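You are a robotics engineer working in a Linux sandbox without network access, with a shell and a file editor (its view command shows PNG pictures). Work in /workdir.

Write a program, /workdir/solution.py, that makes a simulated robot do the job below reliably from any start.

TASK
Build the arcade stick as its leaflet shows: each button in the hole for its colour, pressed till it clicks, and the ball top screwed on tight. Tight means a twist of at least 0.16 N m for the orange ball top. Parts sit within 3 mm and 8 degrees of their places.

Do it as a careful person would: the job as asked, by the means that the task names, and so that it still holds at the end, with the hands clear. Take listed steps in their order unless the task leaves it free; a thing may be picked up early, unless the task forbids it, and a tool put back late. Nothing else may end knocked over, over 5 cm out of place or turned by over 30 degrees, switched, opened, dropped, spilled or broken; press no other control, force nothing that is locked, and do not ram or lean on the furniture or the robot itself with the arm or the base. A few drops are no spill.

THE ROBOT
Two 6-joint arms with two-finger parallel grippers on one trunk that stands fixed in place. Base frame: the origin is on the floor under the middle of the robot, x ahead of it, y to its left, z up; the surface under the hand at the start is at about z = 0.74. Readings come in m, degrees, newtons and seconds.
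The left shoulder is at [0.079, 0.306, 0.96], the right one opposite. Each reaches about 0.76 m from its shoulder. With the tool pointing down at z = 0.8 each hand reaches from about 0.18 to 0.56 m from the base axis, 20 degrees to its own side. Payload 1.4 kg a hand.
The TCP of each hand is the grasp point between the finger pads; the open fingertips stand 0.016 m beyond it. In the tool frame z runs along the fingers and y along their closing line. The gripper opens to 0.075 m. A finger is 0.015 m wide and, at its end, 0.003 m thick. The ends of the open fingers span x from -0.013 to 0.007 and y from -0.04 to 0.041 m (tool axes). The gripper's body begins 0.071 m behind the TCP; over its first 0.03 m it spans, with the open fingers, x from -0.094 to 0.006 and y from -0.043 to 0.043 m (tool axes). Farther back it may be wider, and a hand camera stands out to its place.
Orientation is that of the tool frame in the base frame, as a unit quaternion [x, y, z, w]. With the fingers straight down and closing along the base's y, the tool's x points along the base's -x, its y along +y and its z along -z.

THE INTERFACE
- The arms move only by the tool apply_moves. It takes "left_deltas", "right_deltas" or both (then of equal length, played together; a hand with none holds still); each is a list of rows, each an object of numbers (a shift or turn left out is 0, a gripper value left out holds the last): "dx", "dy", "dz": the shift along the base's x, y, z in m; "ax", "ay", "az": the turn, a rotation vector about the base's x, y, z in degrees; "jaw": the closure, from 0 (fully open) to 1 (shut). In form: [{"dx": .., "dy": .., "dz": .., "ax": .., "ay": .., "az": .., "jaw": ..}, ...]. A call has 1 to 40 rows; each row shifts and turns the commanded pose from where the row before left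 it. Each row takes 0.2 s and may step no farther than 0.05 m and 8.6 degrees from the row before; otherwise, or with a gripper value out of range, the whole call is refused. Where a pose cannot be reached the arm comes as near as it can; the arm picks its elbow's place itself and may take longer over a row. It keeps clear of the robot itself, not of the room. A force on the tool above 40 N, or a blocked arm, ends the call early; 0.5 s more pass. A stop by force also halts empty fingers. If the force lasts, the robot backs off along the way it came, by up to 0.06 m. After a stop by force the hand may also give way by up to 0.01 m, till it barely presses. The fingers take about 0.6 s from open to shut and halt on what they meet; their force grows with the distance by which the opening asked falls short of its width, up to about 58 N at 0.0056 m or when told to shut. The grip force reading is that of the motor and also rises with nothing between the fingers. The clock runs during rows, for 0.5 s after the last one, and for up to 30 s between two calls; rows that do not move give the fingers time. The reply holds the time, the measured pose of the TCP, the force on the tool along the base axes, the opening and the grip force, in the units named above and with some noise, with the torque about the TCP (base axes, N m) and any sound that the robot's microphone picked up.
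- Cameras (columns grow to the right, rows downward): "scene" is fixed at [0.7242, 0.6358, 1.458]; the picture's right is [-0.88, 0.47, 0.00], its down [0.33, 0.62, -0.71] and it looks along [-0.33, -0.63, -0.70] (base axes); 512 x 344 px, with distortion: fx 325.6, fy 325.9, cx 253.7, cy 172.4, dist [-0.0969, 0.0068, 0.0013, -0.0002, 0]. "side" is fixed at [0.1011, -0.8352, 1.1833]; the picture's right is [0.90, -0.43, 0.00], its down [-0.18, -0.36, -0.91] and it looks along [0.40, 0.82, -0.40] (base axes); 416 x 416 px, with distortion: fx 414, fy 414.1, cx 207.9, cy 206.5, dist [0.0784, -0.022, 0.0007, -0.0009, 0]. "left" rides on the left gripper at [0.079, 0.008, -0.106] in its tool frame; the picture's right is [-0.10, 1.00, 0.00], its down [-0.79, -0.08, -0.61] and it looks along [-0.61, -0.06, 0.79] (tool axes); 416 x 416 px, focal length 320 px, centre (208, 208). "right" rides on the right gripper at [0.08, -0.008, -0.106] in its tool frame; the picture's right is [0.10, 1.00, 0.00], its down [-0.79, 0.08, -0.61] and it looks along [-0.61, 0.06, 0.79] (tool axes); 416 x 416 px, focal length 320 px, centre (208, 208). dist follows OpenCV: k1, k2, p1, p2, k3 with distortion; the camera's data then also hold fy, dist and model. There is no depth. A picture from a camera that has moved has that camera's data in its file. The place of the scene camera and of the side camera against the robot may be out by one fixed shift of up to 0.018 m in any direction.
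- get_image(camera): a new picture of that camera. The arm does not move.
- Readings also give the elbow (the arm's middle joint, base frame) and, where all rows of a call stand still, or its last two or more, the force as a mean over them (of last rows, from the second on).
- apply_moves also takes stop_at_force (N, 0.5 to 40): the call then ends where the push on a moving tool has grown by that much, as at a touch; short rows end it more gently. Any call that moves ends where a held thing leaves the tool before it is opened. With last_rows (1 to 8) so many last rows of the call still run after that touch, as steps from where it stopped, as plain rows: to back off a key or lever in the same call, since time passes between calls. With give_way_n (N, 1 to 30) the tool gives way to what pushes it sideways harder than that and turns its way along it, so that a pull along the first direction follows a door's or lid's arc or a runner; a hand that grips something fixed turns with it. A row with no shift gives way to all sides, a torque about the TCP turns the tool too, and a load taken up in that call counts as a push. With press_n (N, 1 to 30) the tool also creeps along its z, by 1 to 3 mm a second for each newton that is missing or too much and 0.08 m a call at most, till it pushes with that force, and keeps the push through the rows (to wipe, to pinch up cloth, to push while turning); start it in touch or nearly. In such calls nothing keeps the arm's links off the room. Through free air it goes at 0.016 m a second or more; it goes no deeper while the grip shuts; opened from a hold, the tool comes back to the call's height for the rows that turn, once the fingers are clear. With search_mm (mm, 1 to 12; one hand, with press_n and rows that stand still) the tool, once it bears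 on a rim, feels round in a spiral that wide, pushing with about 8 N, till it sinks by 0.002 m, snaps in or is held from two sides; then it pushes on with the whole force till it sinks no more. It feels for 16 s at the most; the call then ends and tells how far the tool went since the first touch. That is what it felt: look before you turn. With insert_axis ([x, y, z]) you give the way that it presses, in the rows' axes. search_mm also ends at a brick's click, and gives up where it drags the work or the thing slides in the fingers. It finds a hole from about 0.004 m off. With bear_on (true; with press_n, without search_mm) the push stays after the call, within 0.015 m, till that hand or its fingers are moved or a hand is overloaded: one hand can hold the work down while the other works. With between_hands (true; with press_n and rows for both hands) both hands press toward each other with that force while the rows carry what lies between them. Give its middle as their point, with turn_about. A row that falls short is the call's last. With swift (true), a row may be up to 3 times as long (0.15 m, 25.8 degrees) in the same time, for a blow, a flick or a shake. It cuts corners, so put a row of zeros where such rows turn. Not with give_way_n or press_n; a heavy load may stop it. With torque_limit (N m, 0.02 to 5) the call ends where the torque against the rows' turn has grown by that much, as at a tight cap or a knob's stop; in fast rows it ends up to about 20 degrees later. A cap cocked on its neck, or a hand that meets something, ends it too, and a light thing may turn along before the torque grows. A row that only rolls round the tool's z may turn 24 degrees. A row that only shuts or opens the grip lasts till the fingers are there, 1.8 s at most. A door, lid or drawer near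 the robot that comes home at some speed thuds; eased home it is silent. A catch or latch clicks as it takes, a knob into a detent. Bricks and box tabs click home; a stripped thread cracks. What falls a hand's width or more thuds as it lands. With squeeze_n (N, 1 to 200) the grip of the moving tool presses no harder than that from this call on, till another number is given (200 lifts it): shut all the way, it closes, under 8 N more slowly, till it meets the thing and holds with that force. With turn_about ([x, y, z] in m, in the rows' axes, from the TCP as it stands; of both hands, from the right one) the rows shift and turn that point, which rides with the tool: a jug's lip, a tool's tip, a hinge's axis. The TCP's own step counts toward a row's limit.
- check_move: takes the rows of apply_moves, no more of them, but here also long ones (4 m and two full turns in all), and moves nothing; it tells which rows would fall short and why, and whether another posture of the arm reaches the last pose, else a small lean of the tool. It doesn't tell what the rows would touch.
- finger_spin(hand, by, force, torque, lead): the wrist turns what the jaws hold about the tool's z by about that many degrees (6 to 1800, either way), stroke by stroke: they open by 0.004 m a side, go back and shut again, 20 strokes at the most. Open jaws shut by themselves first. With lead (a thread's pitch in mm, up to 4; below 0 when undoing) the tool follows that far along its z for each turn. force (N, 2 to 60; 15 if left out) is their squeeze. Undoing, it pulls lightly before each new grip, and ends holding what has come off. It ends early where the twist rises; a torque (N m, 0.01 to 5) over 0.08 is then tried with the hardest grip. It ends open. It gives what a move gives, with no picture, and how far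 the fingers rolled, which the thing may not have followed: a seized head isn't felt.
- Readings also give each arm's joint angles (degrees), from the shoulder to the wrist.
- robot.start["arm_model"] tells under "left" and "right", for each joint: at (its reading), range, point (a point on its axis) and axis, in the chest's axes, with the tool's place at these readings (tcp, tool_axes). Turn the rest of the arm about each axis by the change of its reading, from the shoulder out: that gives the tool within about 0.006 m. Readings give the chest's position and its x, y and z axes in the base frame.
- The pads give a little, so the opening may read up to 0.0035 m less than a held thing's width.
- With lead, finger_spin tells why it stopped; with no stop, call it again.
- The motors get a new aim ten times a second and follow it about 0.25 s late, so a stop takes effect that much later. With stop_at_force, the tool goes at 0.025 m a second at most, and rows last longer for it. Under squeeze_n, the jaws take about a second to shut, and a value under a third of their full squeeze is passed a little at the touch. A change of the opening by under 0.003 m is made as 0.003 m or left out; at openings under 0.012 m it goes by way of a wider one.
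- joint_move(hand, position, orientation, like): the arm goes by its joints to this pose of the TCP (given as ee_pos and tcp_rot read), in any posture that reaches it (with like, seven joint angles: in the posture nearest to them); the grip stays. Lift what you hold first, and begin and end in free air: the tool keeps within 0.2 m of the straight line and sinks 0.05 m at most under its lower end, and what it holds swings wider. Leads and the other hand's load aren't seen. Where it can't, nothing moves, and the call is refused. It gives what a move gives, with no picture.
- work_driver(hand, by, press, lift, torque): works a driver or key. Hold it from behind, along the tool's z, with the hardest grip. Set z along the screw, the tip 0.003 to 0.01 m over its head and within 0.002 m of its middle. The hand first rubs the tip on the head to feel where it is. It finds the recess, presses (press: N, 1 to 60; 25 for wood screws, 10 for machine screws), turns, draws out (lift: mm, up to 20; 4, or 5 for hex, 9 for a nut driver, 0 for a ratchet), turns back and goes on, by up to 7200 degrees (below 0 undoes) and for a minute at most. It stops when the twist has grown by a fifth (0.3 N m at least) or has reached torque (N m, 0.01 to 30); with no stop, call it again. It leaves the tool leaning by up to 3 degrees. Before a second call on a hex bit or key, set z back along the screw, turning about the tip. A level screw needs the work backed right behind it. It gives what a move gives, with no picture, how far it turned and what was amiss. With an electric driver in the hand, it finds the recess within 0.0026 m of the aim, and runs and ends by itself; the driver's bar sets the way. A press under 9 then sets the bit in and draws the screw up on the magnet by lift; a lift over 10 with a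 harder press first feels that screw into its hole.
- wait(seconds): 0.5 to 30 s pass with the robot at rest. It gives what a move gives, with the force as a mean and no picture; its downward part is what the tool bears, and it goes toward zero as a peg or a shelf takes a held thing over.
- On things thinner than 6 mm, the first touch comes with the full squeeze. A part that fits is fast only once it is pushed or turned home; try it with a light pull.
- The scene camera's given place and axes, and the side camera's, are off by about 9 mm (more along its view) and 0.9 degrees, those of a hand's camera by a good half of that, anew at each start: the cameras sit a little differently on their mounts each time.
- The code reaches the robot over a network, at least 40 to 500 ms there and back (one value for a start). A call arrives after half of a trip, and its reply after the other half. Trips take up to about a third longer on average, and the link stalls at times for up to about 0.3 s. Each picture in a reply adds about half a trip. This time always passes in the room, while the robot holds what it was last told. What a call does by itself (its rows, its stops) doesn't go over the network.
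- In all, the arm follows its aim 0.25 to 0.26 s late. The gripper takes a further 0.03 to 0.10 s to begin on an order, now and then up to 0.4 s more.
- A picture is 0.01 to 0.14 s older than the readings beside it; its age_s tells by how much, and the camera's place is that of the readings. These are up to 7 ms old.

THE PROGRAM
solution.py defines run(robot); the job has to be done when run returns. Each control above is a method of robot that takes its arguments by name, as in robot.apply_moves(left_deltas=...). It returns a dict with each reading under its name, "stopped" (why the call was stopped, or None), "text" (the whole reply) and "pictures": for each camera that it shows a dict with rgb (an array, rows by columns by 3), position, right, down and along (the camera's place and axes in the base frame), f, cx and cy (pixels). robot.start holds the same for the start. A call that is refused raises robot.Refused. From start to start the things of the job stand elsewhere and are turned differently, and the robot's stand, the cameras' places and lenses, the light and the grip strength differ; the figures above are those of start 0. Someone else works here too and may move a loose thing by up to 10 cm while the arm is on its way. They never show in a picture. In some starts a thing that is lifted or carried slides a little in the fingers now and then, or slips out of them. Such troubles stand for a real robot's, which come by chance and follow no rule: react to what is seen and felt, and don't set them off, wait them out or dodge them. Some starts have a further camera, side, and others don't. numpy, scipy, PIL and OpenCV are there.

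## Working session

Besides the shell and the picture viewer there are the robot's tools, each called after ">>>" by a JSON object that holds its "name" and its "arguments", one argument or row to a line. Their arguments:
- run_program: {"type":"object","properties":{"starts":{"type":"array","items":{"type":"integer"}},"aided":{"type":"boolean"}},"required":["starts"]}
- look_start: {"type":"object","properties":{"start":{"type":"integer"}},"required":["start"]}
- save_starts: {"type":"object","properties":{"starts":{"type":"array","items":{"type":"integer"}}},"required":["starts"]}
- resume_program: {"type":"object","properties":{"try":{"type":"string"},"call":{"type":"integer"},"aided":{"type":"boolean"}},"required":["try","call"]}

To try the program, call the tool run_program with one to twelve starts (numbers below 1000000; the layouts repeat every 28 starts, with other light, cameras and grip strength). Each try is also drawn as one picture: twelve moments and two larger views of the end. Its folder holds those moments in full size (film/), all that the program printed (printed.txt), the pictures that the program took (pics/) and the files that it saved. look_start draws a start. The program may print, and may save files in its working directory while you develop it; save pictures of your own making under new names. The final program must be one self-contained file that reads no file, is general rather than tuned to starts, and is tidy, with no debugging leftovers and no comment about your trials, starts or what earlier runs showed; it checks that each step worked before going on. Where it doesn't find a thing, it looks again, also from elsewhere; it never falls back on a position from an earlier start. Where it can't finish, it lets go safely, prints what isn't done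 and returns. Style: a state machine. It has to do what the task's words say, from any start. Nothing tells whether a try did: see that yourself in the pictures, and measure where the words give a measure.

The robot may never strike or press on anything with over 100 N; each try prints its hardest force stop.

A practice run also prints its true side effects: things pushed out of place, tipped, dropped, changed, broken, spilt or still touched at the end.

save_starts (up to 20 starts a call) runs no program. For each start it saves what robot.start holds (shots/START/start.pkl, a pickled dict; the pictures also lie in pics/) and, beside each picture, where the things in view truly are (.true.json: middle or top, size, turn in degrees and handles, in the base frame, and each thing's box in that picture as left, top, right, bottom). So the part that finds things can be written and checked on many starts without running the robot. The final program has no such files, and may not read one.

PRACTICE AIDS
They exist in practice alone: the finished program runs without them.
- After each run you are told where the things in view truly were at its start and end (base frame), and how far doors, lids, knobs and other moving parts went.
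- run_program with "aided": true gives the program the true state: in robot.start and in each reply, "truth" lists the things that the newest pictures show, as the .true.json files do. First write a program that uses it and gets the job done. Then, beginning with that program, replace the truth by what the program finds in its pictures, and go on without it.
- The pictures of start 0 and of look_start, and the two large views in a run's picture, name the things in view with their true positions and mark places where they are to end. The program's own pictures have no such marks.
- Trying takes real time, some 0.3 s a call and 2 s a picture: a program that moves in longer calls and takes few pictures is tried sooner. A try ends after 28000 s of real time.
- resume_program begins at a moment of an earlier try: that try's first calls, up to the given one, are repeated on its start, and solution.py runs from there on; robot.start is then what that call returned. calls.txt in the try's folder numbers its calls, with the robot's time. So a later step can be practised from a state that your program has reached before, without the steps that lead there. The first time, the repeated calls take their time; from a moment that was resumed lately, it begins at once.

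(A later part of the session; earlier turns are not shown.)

```bash
cd /workdir; cat src/m5_hand.py; cat src/m4_bench.py
```

```text
# ---------------------------------------------------------------------------------------------
# What a hand can do

class Setback(Exception):
    """Something did not go as planned."""


HARDEST = 200              # N; asks for the gripper's full force
HELD_UP = 8                # N; an upward force that tells of something under the hand
STILL = np.zeros(6)
PROBE = 10 * MM            # how far a part is sent past a rim, to tell whether it follows
FEELING = 0.5              # N; the push with which a part feels its way in, for each mm of rubbing
TWIST = 0.8 * DEG          # of the palm rest as it feels for its pegs, for each mm of rubbing
FINGERTIP = 16 * MM        # beyond the TCP
BALL_OPENING = BALL.width + 20 * MM
BALL_TORQUE = 0.3          # N m; well above the 0.16 that make the ball tight
MOST_BALL_TURNS = 7
SHAFT_OPENING = 32 * MM
DRAG_GIVE = 7 * MM         # by which the hand falls behind its readings as it slides the case


class Hand:
    """An arm at work on the bench. The part that it holds has its guess in the tool's frame."""

    def __init__(self, arm, bench):
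        self.arm, self.bench = arm, bench
        self.part, self.parked, self.tours = None, False, 0
        self.target = None         # the tool's pose at the work that it last set out for

    # -- getting about

    def look(self):
        reply = self.arm.link.call('get_image', camera=self.arm.side)
        return View(reply['pictures'][self.arm.side], self.arm)

    def balls(self, opening=None):
        balls = hand_balls(self.arm, max(self.arm.opening, opening or 0))
        if self.part:
            points = carry(self.part.guess.pose, self.part.shape.hull())
            balls = np.vstack([balls, np.c_[points, np.zeros(len(points))]])
        return balls

    def expect(self, stopped):
        if stopped:
            raise Setback(f'the {self.arm.side} arm {stopped}')

    def travel(self, pose, opening=None):
        arm, self.parked = self.arm, False
        arm.get_in_step()
        for margin in (18 * MM, 8 * MM):
            path = find_path(arm, arm.q, arm.joints_for(pose), self.balls(opening),
                             self.bench.solids(), margin)
            if path is not None:
                break
        else:
            raise Setback(f'the {arm.side} arm finds no free way')
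        self.expect(arm.follow(path, opening=opening))
        if length(step_between(arm.command, arm.reading) / np.repeat([25 * MM, 6 * DEG], 3)) > 1:
            arm.in_step = False
            raise Setback(f'the {arm.side} arm falls short')

    def come_above(self, tool, opening=None, height=HOVER):
        self.target = tool
        self.travel(shift(*way_up(tool) * height) @ tool, opening)

    def rise(self, height=HOVER):
        """Lifts the tool, as far as the arm reaches."""
        arm = self.arm
        q = arm.joints_for(rigid(np.eye(3), np.linspace(0, height, 6)[:, None] * way_up(arm.pose)) @ arm.pose)
        self.expect(arm.follow(q[:max(np.cumprod(arm.slack(q) > 0).sum(), 2)]))

    def station(self, heading, reach, height, pitch):
        """A pose of the tool round the arm's base; the heading counts toward the arm's own side."""
        heading *= np.sign(self.arm.chain.base[1]) * DEG
        place = self.arm.chain.base + [reach * np.cos(heading), reach * np.sin(heading), height]
        return tool_pose(place, heading, pitch * DEG)

    def park(self):
        if not self.parked:
            self.travel(self.station(60, 0.24, 1.0, 0))
            self.parked = True

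    def views_from(self, poses):
        """Looks from those of the poses that the hand can get to."""
        for pose in poses:
            try:
                self.travel(pose, None if self.part else FULL_OPENING)
            except Setback:
                continue
            yield self.look()

    def views_of(self, target, nearest, count):
        self.tours += 1
        return self.views_from(vantages(self.arm, self.balls(FULL_OPENING), self.bench.solids(),
                                        target, nearest, count, self.tours))

    def survey(self, swing):
        """Looks all round from high up; swing (degrees) turns the whole tour."""
        rounds = (0.25, 0.95, -17), (0.24, 1.03, 6), (0.41, 0.97, 12)
        return self.views_from(self.station(heading + swing, *pose)
                               for k, pose in enumerate(rounds)
                               for heading in range(100 - 12 * k, -55, -35)[::(-1) ** k])

    def get_clear(self):
        """Lifts the hand off what it may touch, with its part if it still holds that freely."""
        if self.part and (self.has_lost() or self.part.shape is BALL and self.is_caught()):
            self.part = None
        if not self.part:
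            self.arm.grip(self.arm.opening + FINGER_ROOM * (self.arm.read('grip_force') > 2))
        self.rise(np.clip(TABLE + 0.16 - self.arm.pose[2, 3], 0, 0.08))

    # -- taking and leaving parts

    def watch(self, part, drift):
        """Measures a loose part anew, after the camera may have drifted by these steps (columns)."""
        points = carry(part.guess.pose, part.shape.hull())
        view = unobstructed(self.look(), self.bench, points, part)
        drift = transfer(view.eye, part.guess.pose[:3, 3]) @ drift
        part.guess = part.guess.widened(drift * np.repeat([[1], [0]], 3, 0))
        if part.shape is not REST and view.shows(view.project(points), 2, BY_THING).mean() < 0.6:
            return
        fit = fit_part(view, part.shape, part.guess)
        coloured = has_colour(view, carry(fit.seen, part.shape.hull()), LOOKS[part.name][0], 'wood')
        if fit.merit < (0.38 if part.shape is REST else 0.15 if coloured else 0.27):
            self.bench.loose.remove(part)
            raise Setback(f'the {part.name} is not where it was seen')
        part.guess = fit

    def take(self, part, tool):
        arm, shape = self.arm, part.shape
        grasp, up = invert(part.guess.pose) @ tool, way_up(tool)
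        self.come_above(tool, shape.width + FINGER_ROOM)
        self.watch(part, np.c_[arm.doubt(arm.q), columns(3 * MM, 3 * MM, 0, 0, 0, 0)])
        for height in (18 * MM, 0, 0, 0, 0):
            target = shift(*up * height) @ part.guess.pose @ grasp
            if length(target[:3, 3] - arm.pose[:3, 3]) > 2 * MM:
                self.expect(arm.descend(target))
                self.watch(part, arm.play(arm.q))
            if arm.read('wrist_force')[2] > HELD_UP:
                break
        if length((part.guess.pose @ grasp - arm.pose)[:3, 3]) > 7 * MM:
            raise Setback(f'the hand does not get at the {part.name}')
        self.bench.loose.remove(part)
        self.expect(arm.grip(0, squeeze_n=HARDEST))
        if not shape.width / 2 < arm.opening < shape.width + 2 * MM:
            raise Setback(f'the fingers have missed the {part.name}')
        self.part = Part(part.name, shape, squared(shape, part.guess.carried(invert(arm.pose))))
        self.loosen(0.6 * MM, DEG)
        self.rise()

    def loosen(self, slide, tilt):
        """Allows for the held part having slid between the pads and turned about their line."""
        pivot = transfer(self.part.place, self.part.guess.pose[:3, 3])
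        self.part.guess = self.part.guess.widened(columns(slide, 0.3 * MM, slide, 0, 0, 0),
                                                  pivot @ columns(0, 0, 0, 0.5 * DEG, tilt, 0.5 * DEG))

    def has_lost(self):
        return self.arm.opening < self.part.shape.width / 2

    def held_in(self, view, blind=False):
        """The held part as the view shows it; failing that and if blind, as it is thought to be."""
        part = self.part
        if self.has_lost():
            raise Setback(f'the {part.name} has slipped out')
        fit = fit_part(view, part.shape, part.guess.carried(view.tool))
        if fit.score < 0.25 or fit.surprise > 3.5:
            self.loosen(3 * MM, 10 * DEG)
            fit = fit_part(view, part.shape, part.guess.carried(view.tool), draws=120)
            if fit.score < 0.2 and blind:
                return part.guess.carried(view.tool)
            if fit.score < 0.2:
                raise Setback(f'the {part.name} cannot be made out in the fingers')
            part.guess = fit.carried(invert(view.tool))
            self.loosen(0.3 * MM, DEG)
        return fit

    def try_other_foot(self):
        """Takes another side of the held ball for the one with the hole, which may lie hidden."""
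        guess = self.part.guess
        pitch = 45 * DEG * (tilt_of(guess.pose) > np.pi - 22 * DEG)
        guess.pose = shift(*self.part.place) @ invert(tool_pose(np.zeros(3), 0, pitch)) @ shift(*-BALL.middle)

    def let_go(self):
        part, self.part = self.part, None
        self.expect(self.arm.grip(part.shape.width + FINGER_ROOM))
        self.rise()

    def lay_down(self):
        """Lowers the part on to whatever is under it, and lets go."""
        self.arm.descend(shift(z=TABLE - self.arm.pose[2, 3]) @ self.arm.pose, stop_at_force=5)
        self.let_go()

    def set_down(self, tool):
        """Sets the part on the table, where it would be with the tool at this pose."""
        arm, part = self.arm, self.part
        spot = tool @ part.guess.pose
        self.come_above(tool)
        view = self.look()
        inside = invert(view.tool) @ self.held_in(view, blind=True).pose
        self.expect(arm.descend(shift(z=-3 * MM) @ spot @ invert(inside)))
        left = displaced(spot, step_between(spot, arm.pose @ inside) * [1, 1, 0, 0, 0, 1])
        guess = Guess(left, columns(MM, MM, 0.5 * MM, 0, 0, 2 * DEG * (part.shape is REST)))
        steady = part.shape is REST or part.shape is not BALL and tilt_of(left) < DEG
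        self.bench.loose.append(Part(part.name, part.shape, guess, studied=steady))
        self.let_go()

    # -- fitting parts

    def aim(self, step):
        """Looks at the held part and the case. Returns the tool's pose, as a function of the
        part's height, that has the part above its seat."""
        view = self.look()
        held = self.held_in(view)
        case = case_in(view.without([carry(held.seen, step.shape.hull())]), self.bench)
        if case is None or case.sought > 30 and case.share < 0.5:
            raise Setback('the case is not where it was seen')
        likes = step.seat(case.pose, 0) @ step.shape.likes
        seat = likes[(likes[:, :3, :3] * held.pose[:3, :3]).sum((1, 2)).argmax()]
        if step.shape is not REST:
            seat = seat @ turn('z', bearing((invert(seat) @ held.pose)[:3, 0]))
        tool = seat @ invert(held.pose) @ view.tool
        q = self.arm.joints_for(shift(z=step.release) @ tool)[None]
        if self.arm.slack(q) < 0 or clearance(self.arm, q, hand_balls(self.arm, self.arm.opening),
                                              self.bench.solids()) < -3 * MM:
            raise Setback(f'the {step.name} has shifted too far in the fingers')
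        return lambda height: shift(z=height) @ tool

    def feel_in(self, tool_at, rim, widths):
        """Lowers the part on to a rim and, if need be, rubs it about on it. True once it is past."""
        arm, rows, inside = self.arm, np.arange(1, 41), self.part.guess.pose
        for width in widths:
            if width:
                swell = width * np.sin(rows * np.pi / 40)
                spiral = swell * MM * np.exp(2j * np.pi * rows / 7 + 1j * width)
                twists = swell * TWIST * (self.part.shape is REST) * np.sin(2 * np.pi * rows / 11)
                poses = tool_at(rim) @ inside @ turn('z', twists) @ invert(inside)
                self.expect(arm.bear(shift(spiral.real, spiral.imag) @ poses, -FEELING * width * UP))
            self.expect(arm.descend(tool_at(rim - PROBE)))
            if arm.pose[2, 3] < tool_at(rim - PROBE / 3)[2, 3]:
                return True
        return False

    def is_caught(self):
        """Whether the held part stays where it is under a light pull."""
        before = self.arm.pose
        self.expect(self.arm.go(shift(z=12 * MM) @ before, stride=3 * MM))
        return self.arm.pose[2, 3] - before[2, 3] < 4 * MM

    def insert(self, step, tool):
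        """Puts the part into its seat, where it would be let go with the tool at this pose."""
        arm, top = self.arm, step.rims[0]
        above = shift(z=top - step.release) @ tool
        self.come_above(tool, height=top - step.release + 25 * MM)
        for widths in ((0, 3, 4.5), (0, 4, 6), (0, 5, 7)):
            self.expect(arm.descend(shift(z=12 * MM) @ above))
            tool_at = self.aim(step)
            if all(self.feel_in(tool_at, rim, widths[step.shape is REST:]) for rim in step.rims) or (
                    step.shape is BALL and self.is_caught()):
                self.expect(arm.descend(tool_at(step.release)))
                return self.let_go()
            above = tool_at(top)
            self.expect(arm.go(shift(z=22 * MM) @ above, stride=5 * MM))
        raise Setback(f'the {step.name} does not go in')

    def press(self, tool):
        """Presses with the shut fingers, harder and harder. True once something has clicked."""
        arm = self.arm
        tool = tool @ shift(x=np.clip(35 * MM * tool[2, 0], -6 * MM, 6 * MM))      # to their lowest edge
        self.come_above(tool, 0, 20 * MM)
        self.expect(arm.descend(tool))
        arm.link.sounds.clear()
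        for force in (15, 21, 28):
            ramp = force * np.r_[np.linspace(0, 1, 8), 1, 1, 0.6, 0.3, 0]
            self.expect(arm.bear(np.tile(tool, (len(ramp), 1, 1)), -ramp[:, None] * UP))
            if clicked := any('snap' in sound or 'click' in sound for sound in arm.link.sounds):
                break
        self.rise(35 * MM)
        return clicked

    def come_to(self, tool, opening):
        """Goes down to a pose that is meant against the case. Returns the correction that it needed."""
        self.come_above(tool, opening)
        case = case_in(self.look(), self.bench)
        if case is None or case.sought > 30 and case.share < 0.5:
            raise Setback('the case is not where it was seen')
        correction = case.pose @ invert(self.bench.case)
        self.expect(self.arm.descend(correction @ tool))
        return correction

    def screw(self, stroke):
        """Turns the ball, stroke by stroke, till its twist has twice in a row stopped the hand at once."""
        arm, reached, turned, stops = self.arm, len(stroke) // 2, 0, 0
        stroke = arm.joints_for(self.come_to(stroke[reached], BALL_OPENING) @ stroke)
        while stops < 2:
            if turned > MOST_BALL_TURNS * 360 * DEG:
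                raise Setback('the ball top does not get tight')
            arm.get_in_step()
            self.expect(arm.follow(stroke[:reached + 1:2][::-1], swing=8.3 * DEG))
            self.expect(arm.rows([STILL], opening=0, squeeze_n=HARDEST))
            if abs(arm.opening - BALL.width) > 6 * MM:
                raise Setback('the fingers have missed the ball top')
            stopped = arm.follow(stroke, torque_limit=BALL_TORQUE) or ''
            reached = length(stroke - arm.q).argmin()
            arm.grip(BALL_OPENING)
            if 'torque' not in stopped and 'left the tool' not in stopped:
                self.expect(stopped)
            stops = stops + 1 if 'torque' in stopped and reached * HEADING_STEP < 40 * DEG else 0
            turned += max(reached * HEADING_STEP, 40 * DEG)
        self.rise()

    def drag(self, tool, way):
        """Slides the case over the table by its shaft, pulling harder till it has come along."""
        arm = self.arm
        self.come_to(tool, SHAFT_OPENING)
        self.expect(arm.grip(0, squeeze_n=HARDEST))
        if not 5 * MM < arm.opening < 17 * MM:
            raise Setback('the fingers have missed the shaft')
        start, way = arm.pose, way + DRAG_GIVE * unit(way)
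        for force in np.arange(0, 20, 1.5):
            self.expect(arm.bear((shift(*way) @ start)[None], force * unit(way), stride=3 * MM))
            if (arm.pose - start)[:3, 3] @ unit(way) > length(way) - 2 * MM:
                break
        self.expect(arm.grip(SHAFT_OPENING))
        self.rise()


def squared(shape, inside):
    """The guess at a part in the tool's frame, once the pads have centred and squared it."""
    middle, rotation = carry(inside.pose, shape.middle[None])[0], inside.pose[:3, :3]
    across = rotation @ unit(rotation[1] * shape.faces)
    swing = transfer(middle, inside.pose[:3, 3]) @ np.r_[0, -middle[1], 0, np.cross(across, [0, 1, 0])]
    return Guess(displaced(inside.pose, swing), inside.doubt * np.c_[[1, 0, 1, 1, 1, 1]])

# ---------------------------------------------------------------------------------------------
# The job, and what is known about the things on the table

@dataclass
class Step:
    """A step of the leaflet. Heights are those of the part's foot above the case's top."""
    name: str
    shape: Shape
    place: np.ndarray
    home: float
    rims: tuple            # the heights at which the part has to slip into or over something
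    release: float         # the height at which it is let go
    care: float            # how much a leaning tool is to be avoided
    leeway: float = 0.0    # how far it stays short of home till it is pressed or screwed

    def seat(self, case, height=None):
        return case @ shift(*self.place, self.home if height is None else height)


def button_step(colour, shape, place):
    return Step(f'{colour} button', shape, place, -21 * MM, (0.0,), -10 * MM, 1.0, MM)


SHAFT_TIP, SHAFT_SHOULDER = 42 * MM, 32 * MM
STEPS = (
    [button_step(*step) for step in zip(('white', 'purple'), [SMALL_BUTTON] * 2, SMALL_HOLES)]
    + [button_step(colour, BIG_BUTTON, place) for colour, place in zip(
        ('red', 'yellow', 'green', 'blue', 'green', 'blue', 'red', 'yellow'), BIG_HOLES)]
    + [Step('shaft cover', COVER, STICK, 0.0, (SHAFT_TIP, SHAFT_SHOULDER), 12 * MM, 4.0),
       Step('dust washer', WASHER, STICK, 0.0, (COVER.height,), 12 * MM, 4.0),
       Step('ball top', BALL, STICK, SHAFT_SHOULDER, (SHAFT_TIP,), 36 * MM, 4.0, 5 * MM),
       Step('palm rest', REST, PEGS.mean(0), 0.0, (6 * MM,), 0.0, 2.0)])
SHAPES = {step.name: step.shape for step in STEPS}


@dataclass(eq=False)
class Part:
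    name: str
    shape: Shape
    guess: Guess
    studied: bool = False      # whether it has been looked at from close by where it lies

    @property
    def place(self):
        return carry(self.guess.pose, self.shape.middle[None])[0]


ARM_BASES = np.array([(0.06, 0.3), (0.06, -0.3)])
PLATFORM = block(np.eye(4), (-0.11, -0.43, 0.80), (0.165, 0.43, 0.877))
ROBOT_BODY = ([PLATFORM, drum(shift(-0.08), 0.05, 0.87, 1.6)]
              + [drum(shift(*base), 0.068, 0.87, 1.0) for base in ARM_BASES])


class Bench:
    """The case, the parts fitted to it, the loose parts and whatever else is in the way."""

    def __init__(self):
        self.case, self.fitted, self.loose = None, [], []
        self.terrain = self.rack = None       # the rack is the washer's pose on its rails

    @property
    def steps(self):
        """The steps that are still to do."""
        return STEPS[len(self.fitted):]

    def missing(self):
        """The names of the parts that are needed and whose places are not known."""
        needed = Counter(step.name for step in self.steps)
        return list((needed - Counter(part.name for part in self.loose)).elements())

    def with_case(self, case):
        other = copy.copy(self)
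        other.case = case
        return other

    def on_case(self):
        """Solids of what stands on the case."""
        solids = [drum(self.case @ shift(*STICK), 4.5 * MM, 0, SHAFT_TIP)]
        solids += [drum(self.case @ shift(*peg), 4 * MM, 0, 8 * MM) for peg in PEGS]
        return solids + [solid for step in self.fitted
                         for solid in step.shape.solids(step.seat(self.case))]

    def case_solid(self):
        return block(self.case, np.r_[-CASE_HALF, -CASE_HEIGHT], np.r_[CASE_HALF, 0])

    def things(self, without=None):
        """Solids of the things of the job."""
        solids = [solid for part in self.loose if part is not without
                  for solid in part.shape.solids(part.guess.pose)]
        return solids if self.case is None else solids + [self.case_solid()] + self.on_case()

    def solids(self, without=None):
        return self.things(without) + ROBOT_BODY + [self.terrain] * (self.terrain is not None)
```

```bash
cd /workdir; cat src/m2b_parts.py; cat g2.py gb.sh g4.py
```

```text
# -- the parts; each has its origin in the middle of its foot, and z up

INNER_WEIGHT = 0.3      # of an edge within a part's outline, which shade may wipe out


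class Shape:
    """What the parts' shapes share: how they can be held, and which poses of them look alike."""

    stands, lies = (0.0,), ()      # the tilts at which it rests on an end, and on its side
    slants = np.zeros(1)           # by which the pads may be out of level as they take it

    def __init__(self, width, height, grip, holds, pitches, spins, reversible=False):
        """A hold is: a place along the part's x, its x and z in the tool's frame (all mm), and a cost."""
        self.width, self.height, self.middle, self.reversible = width, height, grip * UP, reversible
        self.grasps = np.array([tool_pose([along * MM, 0, grip], 0, pitch) @ shift(-x * MM, 0, -z * MM)
                                for along, x, z, _ in holds for pitch in pitches * DEG])
        self.grasp_costs = np.repeat([hold[-1] for hold in holds], len(pitches))
        self.head = self           # what shows of it once it is fitted
        self.likes = turn('z', np.linspace(0, 2 * np.pi, spins, endpoint=False))
        if reversible:
            self.likes = np.vstack([self.likes, shift(z=height) @ turn('y', np.pi) @ self.likes])

    def resting(self, pose, level):
        """The pose, raised or lowered till the part lies on that level."""
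        return shift(z=level - carry(pose, self.hull())[..., 2].min(-1)) @ pose


class Turned(Shape):
    """A part that is round about its z, given by its outline (radius, height; mm) from the foot up."""

    faces = (1, 1, 0)              # the axes that span the directions in which pads can lie on it

    def __init__(self, outline, grip, bore=0.0, smooth=()):
        self.outline, self.bore = np.array(outline, float) * MM, bore * MM
        self.radius, height = self.outline.max(0)
        holds = [(0, 0, 9, 0), (0, 0, 12, 2), (0, 0, 14.5, 5), (0, 5, 15, 9)]
        pitches = np.r_[-180:180:5, 52.5, 57, 58.5, 61.5, 63]
        super().__init__(2 * self.radius, height, grip * MM, holds, pitches, 24, reversible=bore > 0)
        rims = [circle(r, z, max(int(r * 2.4 / MM), 24))
                for r, z in [*self.outline, (self.bore, 0), (self.bore, height)] if r > MM]
        sharp = np.concatenate([np.full(len(rim), k not in smooth) for k, rim in enumerate(rims)])
        self.rims = np.vstack(rims), unit(np.cross(UP, np.vstack(rims))), sharp

    def solids(self, pose):
        return [drum(pose, max(r0, r1), z0, z1)
                for (r0, z0), (r1, z1) in zip(self.outline, self.outline[1:]) if z1 - z0 > MM / 2]

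    def hull(self):
        return np.vstack([circle(r, z, 16) for r, z in self.outline])

    def blocks(self, points, directions):
        """Whether the part lies in the way from each point along its direction."""
        way = points[:, None] + directions[:, None] * np.geomspace(0.7, 45, 30)[:, None] * MM
        radius, heights = length(way[..., :2]), self.outline[:, 1]
        outer = np.interp(way[..., 2], heights + 1e-9 * np.arange(len(heights)), self.outline[:, 0],
                          left=0, right=0)
        return ((radius < outer - 0.05 * MM) & (radius > self.bore + 0.05 * MM)).any(1)

    def edges(self, eye):
        """Points, tangents and weights of the edges seen from a place in the part's frame."""
        points, tangents, sharp = self.rims
        for (r0, z0), (r1, z1) in zip(self.outline, self.outline[1:]):
            if r0 == r1 and z1 - z0 > 3 * MM and length(eye[:2]) > 1.5 * r0:
                heights = np.linspace(z0 + MM, z1 - MM, int((z1 - z0) / (2 * MM)))
                angles = bearing(eye) + np.array([-1, 1]) * np.arccos(r0 / length(eye[:2]))
                sides = np.array([(r0 * np.cos(a), r0 * np.sin(a), z) for a in angles for z in heights])
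                points, tangents = np.vstack([points, sides]), np.vstack([tangents, 0 * sides + UP])
                sharp = np.r_[sharp, np.ones(len(sides), bool)]
        toward = unit(eye - points)
        inner = self.blocks(points, -toward)
        seen = ~self.blocks(points, toward) & (sharp | ~inner)
        return points[seen], tangents[seen], np.where(inner, INNER_WEIGHT, 1)[seen]


class Ball(Turned):
    """A ball with a flat round its threaded hole."""

    faces = (1, 1, 1)

    def __init__(self, radius, middle):
        angles = np.r_[np.arcsin(-middle / radius), np.arange(-45, 91, 15) * DEG]
        super().__init__(np.c_[radius * np.cos(angles), middle + radius * np.sin(angles)], middle)

    def edges(self, eye):
        toward = eye - self.middle
        sine = self.radius / length(toward)
        frame = Rotation.align_vectors([toward], [UP])[0].as_matrix()
        limb = circle(self.radius * np.sqrt(1 - sine ** 2), self.radius * sine, 60)
        return limb @ frame.T + self.middle, unit(np.cross(UP, limb)) @ frame.T, np.ones(60)


class Bar(Shape):
    """A block that is held across its y, given by its sizes and the rounding of its top (mm)."""

    faces, slants = (0, 1, 0), np.array([0, -3, 3, -6, 6]) * DEG

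    def __init__(self, sizes, rounding):
        self.half, self.rounding = np.array(sizes) * MM / 2, rounding * MM
        holds = [(along, 0, 12, (along / 30) ** 2) for along in range(-90, 91, 15)]
        super().__init__(*2 * self.half[1:], self.half[2], holds, np.arange(-180, 180, 5), 2)

    def solids(self, pose):
        return [Solid(pose @ shift(z=self.half[2]), tuple(self.half))]

    def hull(self):
        x, y, z = self.half
        return np.array(list(itertools.product(np.linspace(-x, x, 12), (-y, y), (0, 2 * z))))

    def edges(self, eye):
        """Only the outline: the rounded edges within it do not show."""
        points, tangents, eye = [], [], eye - self.half[2] * UP
        for axis, across in enumerate(([1, 2], [0, 2], [0, 1])):
            count = int(np.clip(self.half[axis] / (1.5 * MM), 4, 40))
            for signs in itertools.product((-1, 1), repeat=2):
                rounding = self.rounding * (axis == 2 or signs[1] > 0)
                middle = (self.half[across] - rounding) * signs
                toward = (eye[across] - middle) @ [1, 1j]
                angles = np.angle(toward) + np.array([-1, 1]) * np.arccos(min(rounding / abs(toward), 1))
                normals = np.c_[np.cos(angles), np.sin(angles)]
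                for normal in normals[(normals * signs > 0).all(1)]:
                    line = np.zeros((count, 3))
                    line[:, across] = middle + rounding * normal
                    line[:, axis] = np.linspace(-1, 1, count) * (self.half[axis] - self.rounding)
                    points.append(line + self.half[2] * UP)
                    tangents.append(np.tile(np.eye(3)[axis], (count, 1)))
        points = np.vstack(points)
        return points, np.vstack(tangents), np.ones(len(points))


def button_shape(body, flange, cap):
    head = [(flange, 21), (flange, 23.8), (cap, 25.6), (cap, 29.9), (cap / 2, 32.2), (0, 33)]
    shape = Turned([(body, 0), (body, 21)] + head, grip=22.5, smooth=(1, 6))
    shape.head = Turned(head, grip=22.5, smooth=(4,))
    shape.stands, shape.lies = (0.0, np.pi), (np.arctan2(21, flange - body),)
    return shape


BIG_BUTTON = button_shape(14.25, 17.05, 12.55)
SMALL_BUTTON = button_shape(11.5, 13.9, 9.5)
COVER = Turned([(7.05, 0), (7.05, 31.2)], grip=23, bore=4.8)
COVER.lies = (np.pi / 2,)
WASHER = Turned([(21.1, 0), (21.1, 2.5)], grip=1.25, bore=7.8)
BALL = Ball(17.5, 15.5)
REST = Bar((220, 40, 17), 5)

# The washer comes on a board, lying on two rails that run along the board's x.
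BOARD = Bar((124, 112, 4), 0.5)
RAILS_HALF, RAILS_HEIGHT, RAILS_PLACE = np.array([16.5, 12]) * MM, 14 * MM, 28 * MM


def edge_field(view):
    """For each pixel, the direction (as a doubled angle) and the clearness of its colour edge."""
    if view.field is None:
        smooth = cv2.GaussianBlur(view.rgb, (0, 0), 0.8)
        across, down = (cv2.Sobel(smooth, cv2.CV_32F, *order) / 8 for order in ((1, 0), (0, 1)))
        power = (across ** 2 + down ** 2).sum(2)
        floor = 4 * np.median(power) + (0.025 * smooth.mean(2)) ** 2
        field = np.dstack([(across ** 2 - down ** 2).sum(2), 2 * (across * down).sum(2)])
        view.field = field / (power + floor)[..., None]
    return view.field


def seen_edges(view, shape, pose):
    """The part's edges that the view shows: points on the part, pixels, normals and weights."""
    points, tangents, weights = shape.edges(carry(invert(pose), view.eye[None])[0])
    places = carry(pose, points)
    pixels, normals = normals_of(view, places, tangents @ pose[:3, :3].T)
    seen = view.shows(pixels, 2)
    if view.arm:
        local = carry(invert(view.tool), places)
        seen |= ((abs(local[:, 1]) < view.opening / 2 + 2 * MM) & view.shows(pixels, 2, BY_THING)
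                 & (pixels[:, 1] < 0.8 * view.size[1]))
    return points[seen], pixels[seen], normals[seen], weights[seen]


def doubled(normals):
    return np.c_[normals[:, 0] ** 2 - normals[:, 1] ** 2, 2 * normals[:, 0] * normals[:, 1]]


def edge_score(view, shape, pose):
    """How well (up to 1) the picture bears out the part's edges."""
    _, pixels, normals, weights = seen_edges(view, shape, pose)
    if len(pixels) < 8:
        return 0.0
    field = sample(edge_field(view), pixels[None], cv2.INTER_LINEAR)[0]
    return float((field * doubled(normals)).sum(1) @ weights / (weights.sum() + 3))


def lock_on_part(view, shape, guess, draws):
    """Tries poses of a part within the guess; returns those whose edges best meet the picture's."""
    origin, doubt = guess.pose[:3, 3], guess.doubt
    along = unit(origin - view.eye)
    across = doubt[:3] - np.outer(along, along @ doubt[:3])
    spread = np.linalg.norm(across, 2) * view.focal[0] / length(origin - view.eye)
    slide = int(np.clip(3 * spread, 2, 45))
    field = np.pad(edge_field(view), [(slide, slide)] * 2 + [(0, 0)])
    windows = np.lib.stride_tricks.sliding_window_view(field, (2 * slide + 1,) * 2, (0, 1))
    offsets = np.arange(-slide, slide + 1)
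    far = 0.008 * (offsets[:, None] ** 2 + offsets ** 2) / max(spread, 1) ** 2
    steps = np.random.default_rng(0).normal(size=(draws, doubt.shape[1])) * 1.2
    steps[0] = 0
    results = []
    for step, pose in zip(steps, displaced(guess.pose, steps @ doubt.T)):
        pose[:3, 3] = origin + along * ((pose[:3, 3] - origin) @ along)
        points, tangents, weights = shape.edges(carry(invert(pose), view.eye[None])[0])
        pixels, normals = normals_of(view, carry(pose, points), tangents @ pose[:3, :3].T)
        inside = view.frames(pixels, 0)
        if inside.sum() < 8:
            continue
        u, v = np.rint(pixels[inside]).astype(int).T
        pattern = doubled(normals[inside]) * weights[inside, None] / (weights[inside].sum() + 3)
        score = np.einsum('nkij,nk->ij', windows[v, u], pattern.astype(np.float32))
        score = score - far - 0.002 * (step ** 2).sum()
        row, column = np.unravel_index(score.argmax(), score.shape)
        middle = pixels[inside].mean(0)
        old, new = view.rays([middle, middle + [column - slide, row - slide]])
        reach = length(carry(pose, points[inside]) - view.eye).mean()
        results.append((score.max(), shift(*(new - old) * reach) @ pose))
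    return [pose for _, pose in sorted(results, key=lambda result: -result[0])[:1 + draws // 15][:3]]


def edge_finder(shape):
    def find_edges(view, pose, reach):
        points, pixels, normals, _ = seen_edges(view, shape, pose)
        if not len(points):
            return Edges(points, pixels, normals, 0)
        offsets = np.arange(-reach - 1.5, reach + 1.51, 0.5)
        values = profiles(view.rgb, pixels, normals, offsets)
        steps = length(values[:, 4:] - values[:, :-4])
        offsets = offsets[2:-2]
        summit = (steps >= np.roll(steps, 1, 1)) & (steps >= np.roll(steps, -1, 1))
        summit[:, [0, -1]] = False
        best = (steps * summit * np.exp(-0.7 * (offsets / reach) ** 2)).argmax(1)
        _, offset = peaks(steps * (abs(offsets - offsets[best, None]) < 0.6), offsets)
        found = pixels + offset[:, None] * normals
        field = sample(edge_field(view), found[None], cv2.INTER_LINEAR)[0]
        good = summit.any(1) & ((field * doubled(normals)).sum(1) > 0.25)
        return Edges(points[good], found[good], normals[good], len(good))
    return find_edges


def fit_part(view, shape, guess, draws=30, blur=np.zeros((6, 0))):
    """The pose of a part that is expected within the guess, with its edge score.

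    The columns of blur are steps by which the camera's own pose makes the part seem off. Besides,
    a part's distance is told by its size, which glare and softness make look a little off.
    """
    size = np.r_[(guess.pose[:3, 3] - view.eye) * 0.2 * MM / max(shape.width, shape.height), 0, 0, 0]
    blur = Guess(guess.pose, size[:, None]).widened(blur).doubt
    starts = lock_on_part(view, shape, guess.widened(blur), draws) or [guess.pose]
    fits = [fit_model([view], guess, edge_finder(shape), (2.5, 2, 1.5, 1.5), start, blur) for start in starts]
    for fit in fits:
        fit.score = edge_score(view, shape, fit.seen)
    return max(fits, key=lambda fit: fit.merit)
def main(R):
    b = Builder(R); b.run(); return b
cd /workdir; cat src/m*.py wrap.py $1 > solution.py && python3 -c "import solution"
def main(R):
    rng = np.random.default_rng(int(abs(R.start['left_ee_pos'][0] * 1e4) + abs(R.start['right_ee_pos'][1] * 1e7)))
    plan = set(rng.choice(10, NB, replace=False).tolist()) | {k for k in range(10, 14) if rng.random() < PK[k - 10]}
    b = Builder(R); call = b.link.call
    def chaos(name, **k):
        key = next((x for x in k if x.endswith('_deltas')), None)
        if key and STATE == 'bring' and b.hand.part and b.progress in plan and len(k[key]) > 5:
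            plan.discard(b.progress); rows = k[key]; n = int(rng.integers(1, min(len(rows) - 2, 18)))
            rows = [dict(r) for r in rows[:n + 3]]; rows[n]['jaw'] = 1 - (b.hand.part.shape.width + 0.008) / 0.075
            call(name, **{key: rows}); r = dict(call(name, **{key: [{'jaw': 1.0}]}))
            _print('DROP', b.step.name, R.n(), np.round(r[key[:-7] + '_ee_pos'], 2)); r['stopped'] = 'dropped'
            return r
        return call(name, **k)
    b.link.call = chaos
    b.run(); return b
NB, PK = 2, (0.7, 0.7, 0.6, 0.8)
```

```bash
cd /workdir; cat src/m2_see.py | sed -n 1,200p
```

```text
# ---------------------------------------------------------------------------------------------
# Pictures, and fitting models to them

BY_HAND, BY_THING = 1, 2       # marks for what is hidden in a picture


def camera_pose(picture):
    axes = np.transpose([picture['right'], picture['down'], picture['along']])
    return rigid(Rotation.from_matrix(axes).as_matrix(), picture['position'])


class View:
    """A picture with the pose of its camera; from a hand camera, also with the arm's state."""

    def __init__(self, picture, arm=None):
        self.rgb = np.asarray(picture['rgb'], np.float32)
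        self.grey = self.rgb.mean(2)
        self.size = np.array(self.grey.shape[::-1])
        self.focal = np.array([picture['f'], picture.get('fy', picture['f'])])
        self.centre = np.array([picture['cx'], picture['cy']]) - 0.5
        self.distortion = np.array(picture.get('dist', np.zeros(5)), float)
        self.pose, self.arm = camera_pose(picture), arm
        self.hidden, self.field = np.zeros(self.grey.shape, np.uint8), None
        if arm:
            self.q = arm.chain.inverse(shift(*-arm.picture_offset) @ self.pose @ invert(arm.given_mount))
            self.opening = arm.opening
            self.relocate()

    def relocate(self):
        """Takes the camera's pose from the arm's error model, and masks the hand."""
        self.pose = self.arm.camera(self.q)
        self.hidden[:] = 0
        self.hide((carry(self.tool, piece) for piece in hand_pieces(self.opening)), BY_HAND)

    @property
    def tool(self):
        return self.pose @ invert(self.arm.mount())

    @property
    def eye(self):
        return self.pose[:3, 3]

    def project(self, points):
        """Pixels of points; those behind the camera land far outside the picture."""
        local = (points - self.eye) @ self.pose[:3, :3]
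        flat = local[..., :2] / np.maximum(local[..., 2:], 0.2 * length(local)[..., None])
        if self.distortion.any():
            k1, k2, p1, p2, k3 = self.distortion
            x, y = flat[..., 0], flat[..., 1]
            r = np.minimum(x * x + y * y, 1.5)
            gain = 1 + r * (k1 + r * (k2 + r * k3))
            flat = np.stack([x * gain + 2 * p1 * x * y + p2 * (r + 2 * x * x),
                             y * gain + 2 * p2 * x * y + p1 * (r + 2 * y * y)], -1)
        return flat * self.focal + self.centre

    def rays(self, pixels):
        matrix = np.array([[self.focal[0], 0, self.centre[0]], [0, self.focal[1], self.centre[1]],
                           [0, 0, 1]])
        flat = cv2.undistortPoints(np.reshape(pixels, (-1, 1, 2)).astype(float), matrix,
                                   self.distortion)[:, 0]
        return unit(np.c_[flat, np.ones(len(flat))] @ self.pose[:3, :3].T)

    def on_level(self, pixels, height):
        rays = self.rays(pixels)
        return self.eye + rays * (height - self.eye[2]) / np.minimum(rays[:, 2:], -1e-3)

    def hide(self, pieces, mark):
        """Masks the outlines of convex pieces."""
        for piece in pieces:
            hull = cv2.convexHull(np.rint(self.project(piece) * 8).astype(np.int32))
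            cv2.fillConvexPoly(self.hidden, hull, mark, shift=3)

    def without(self, pieces):
        """The same view with further pieces masked."""
        view = copy.copy(self)
        view.hidden = self.hidden.copy()
        view.hide(pieces, BY_THING)
        return view

    def frames(self, pixels, margin):
        return ((pixels >= margin) & (pixels <= self.size - 1 - margin)).all(-1)

    def shows(self, pixels, margin, mark=BY_HAND):
        """Whether pixels lie in the picture and clear of what is masked, from that mark on."""
        mask = cv2.dilate(self.hidden, np.ones((2 * margin + 1, 2 * margin + 1), np.uint8))
        u, v = np.moveaxis(np.rint(np.clip(pixels, 0, self.size - 1)).astype(int), -1, 0)
        return self.frames(pixels, margin) & (mask[v, u] < mark)


def sample(image, pixels, smooth=cv2.INTER_CUBIC):
    """The image at an array (n x m x 2) of pixels."""
    return cv2.remap(image, pixels.astype(np.float32), None, smooth,
                     borderMode=cv2.BORDER_REPLICATE)


def profiles(image, pixels, normals, offsets):
    """The image across edges, at offsets along their normals, averaged a little along the edges."""
    across = pixels[:, None] + offsets[..., None] * normals[:, None]
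    along = (normals[:, ::-1] * [1, -1])[:, None]
    return sum(sample(image, across + k * along) for k in (-1, 0, 1)) / 3


def peaks(score, offsets):
    """For each row of scores, the index of its peak and the offset there, between the steps."""
    index = np.clip(score.argmax(1), 1, len(offsets) - 2)
    before, at, after = (score[np.arange(len(index)), index + k] for k in (-1, 0, 1))
    fraction = np.clip(0.5 * (before - after) / np.minimum(before - 2 * at + after, -1e-9), -1, 1)
    return index, offsets[index] + fraction * (offsets[1] - offsets[0])


def normals_of(view, points, tangents):
    """Pixels of points on lines, and the lines' normals in the picture."""
    pixels = view.project(points)
    along = unit(view.project(points + 1e-4 * tangents) - pixels)
    return pixels, along[:, ::-1] * [1, -1]


@dataclass
class Edges:
    """Model points, the pixels where their edges were found, and how many were looked for."""
    points: np.ndarray
    pixels: np.ndarray
    normals: np.ndarray
    sought: int


@dataclass
class Fit(Guess):
    seen: np.ndarray       # the pose as it looks, with the picture's bias
    matched: int
    sought: int
    surprise: float        # how many standard deviations the pose lies from the guess
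    score: float = 0.0

    @property
    def share(self):
        return self.matched / max(self.sought, 1)

    @property
    def merit(self):
        return self.score - 0.004 * self.surprise ** 2


def fit_model(views, guess, find_edges, reaches, start=None, bias=np.zeros((6, 0))):
    """Fits a model's pose to pictures.

    find_edges(view, pose, reach) looks for the model's edges within so many pixels; it begins
    at start, if that is given. The columns of bias are steps by which the model may seem off.
    """
    pose, doubt = guess.pose if start is None else start, np.c_[guess.doubt, bias]
    count, scales = doubt.shape[1], np.r_[[1 / MM] * 3, [0.5 / DEG] * 3]
    x = np.linalg.lstsq(np.vstack([doubt * scales[:, None], 0.1 * np.eye(count)]),
                        np.r_[step_between(guess.pose, pose) * scales, np.zeros(count)], None)[0]
    for reach in reaches:
        found = [(view, find_edges(view, pose, reach)) for view in views]
        for scale in (reach / 2, reach / 4, max(reach / 8, 0.35)):
            trials = displaced(guess.pose, (x + 1e-3 * np.eye(count + 1, count, -1)) @ doubt.T)
            misses = np.concatenate([((view.project(carry(trials, edges.points)) - edges.pixels)
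                                      * edges.normals).sum(-1) for view, edges in found], 1)
            miss, slope = misses[0], (misses[1:] - misses[0]) / 1e-3
            weighted = slope / (1 + (miss / scale) ** 2) / max(scale, 0.6) ** 2
            information = weighted @ slope.T + np.eye(count)
            x = x - np.linalg.solve(information, weighted @ miss + x)
        pose = displaced(guess.pose, doubt @ x)
    own = guess.doubt.shape[1]
    return Fit(displaced(guess.pose, guess.doubt @ x[:own]),
               guess.doubt @ np.linalg.cholesky(np.linalg.inv(information)[:own, :own]), pose,
               int((abs(miss) < 0.8).sum()), sum(edges.sought for _, edges in found), length(x))


# -- the fingers

def finger_points(points, opening):
    """Points of a finger (mm; y from its pad outward) for both fingers, in the tool's frame."""
    points = np.array(points, float) * MM + [0, opening / 2, 0]
    return [points, points * [1, -1, 1]]


def hand_pieces(opening):
    """Convex pieces that cover the hand as its camera sees it."""
    tip = [(6, 0, 15.5), (-6, 0, 15.5), (6, 3, 15), (-6, 3, 15), (-10.6, 0, 10), (6, 8.6, -16),
           (6, 0, -16), (-30.3, 0, -20)]
    root = [(6, 8.6, -16), (6, 0, -16), (-30.3, 0, -20), (6, 14.5, -28), (6, 24, -50),
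            (6, 32, -72), (6, -2, -72), (-65, 0, -72)]
    body = box_corners((-94, -60, -100), (6, 60, -62)) * MM
    return finger_points(tip, opening) + finger_points(root, opening) + [body]


FINGER_EDGES = [((-30.3, 0, -20), (-10.6, 0, 10), 14), ((-3, 0, 15), (4, 0, 15), 3),
                ((6, 3.8, 8), (6, 8.6, -16), 14), ((5.85, 14.5, -28), (6.3, 23.2, -50), 8)]


def find_finger_edges(view, pose, reach):
    """The outline of the dark fingers against what is brighter."""
    local = np.vstack([np.linspace(a, b, n) for a, b, n in FINGER_EDGES])
    tangents = np.vstack([np.tile(unit(np.subtract(b, a)), (n, 1)) for a, b, n in FINGER_EDGES])
    points = np.vstack(finger_points(local, view.opening))
    tangents = np.vstack([tangents, tangents * [-1, 1, -1]])
    pixels, normals = normals_of(view, carry(pose, points), tangents @ pose[:3, :3].T)
    offsets = np.arange(-reach - 1, reach + 1.01, 0.25)
```

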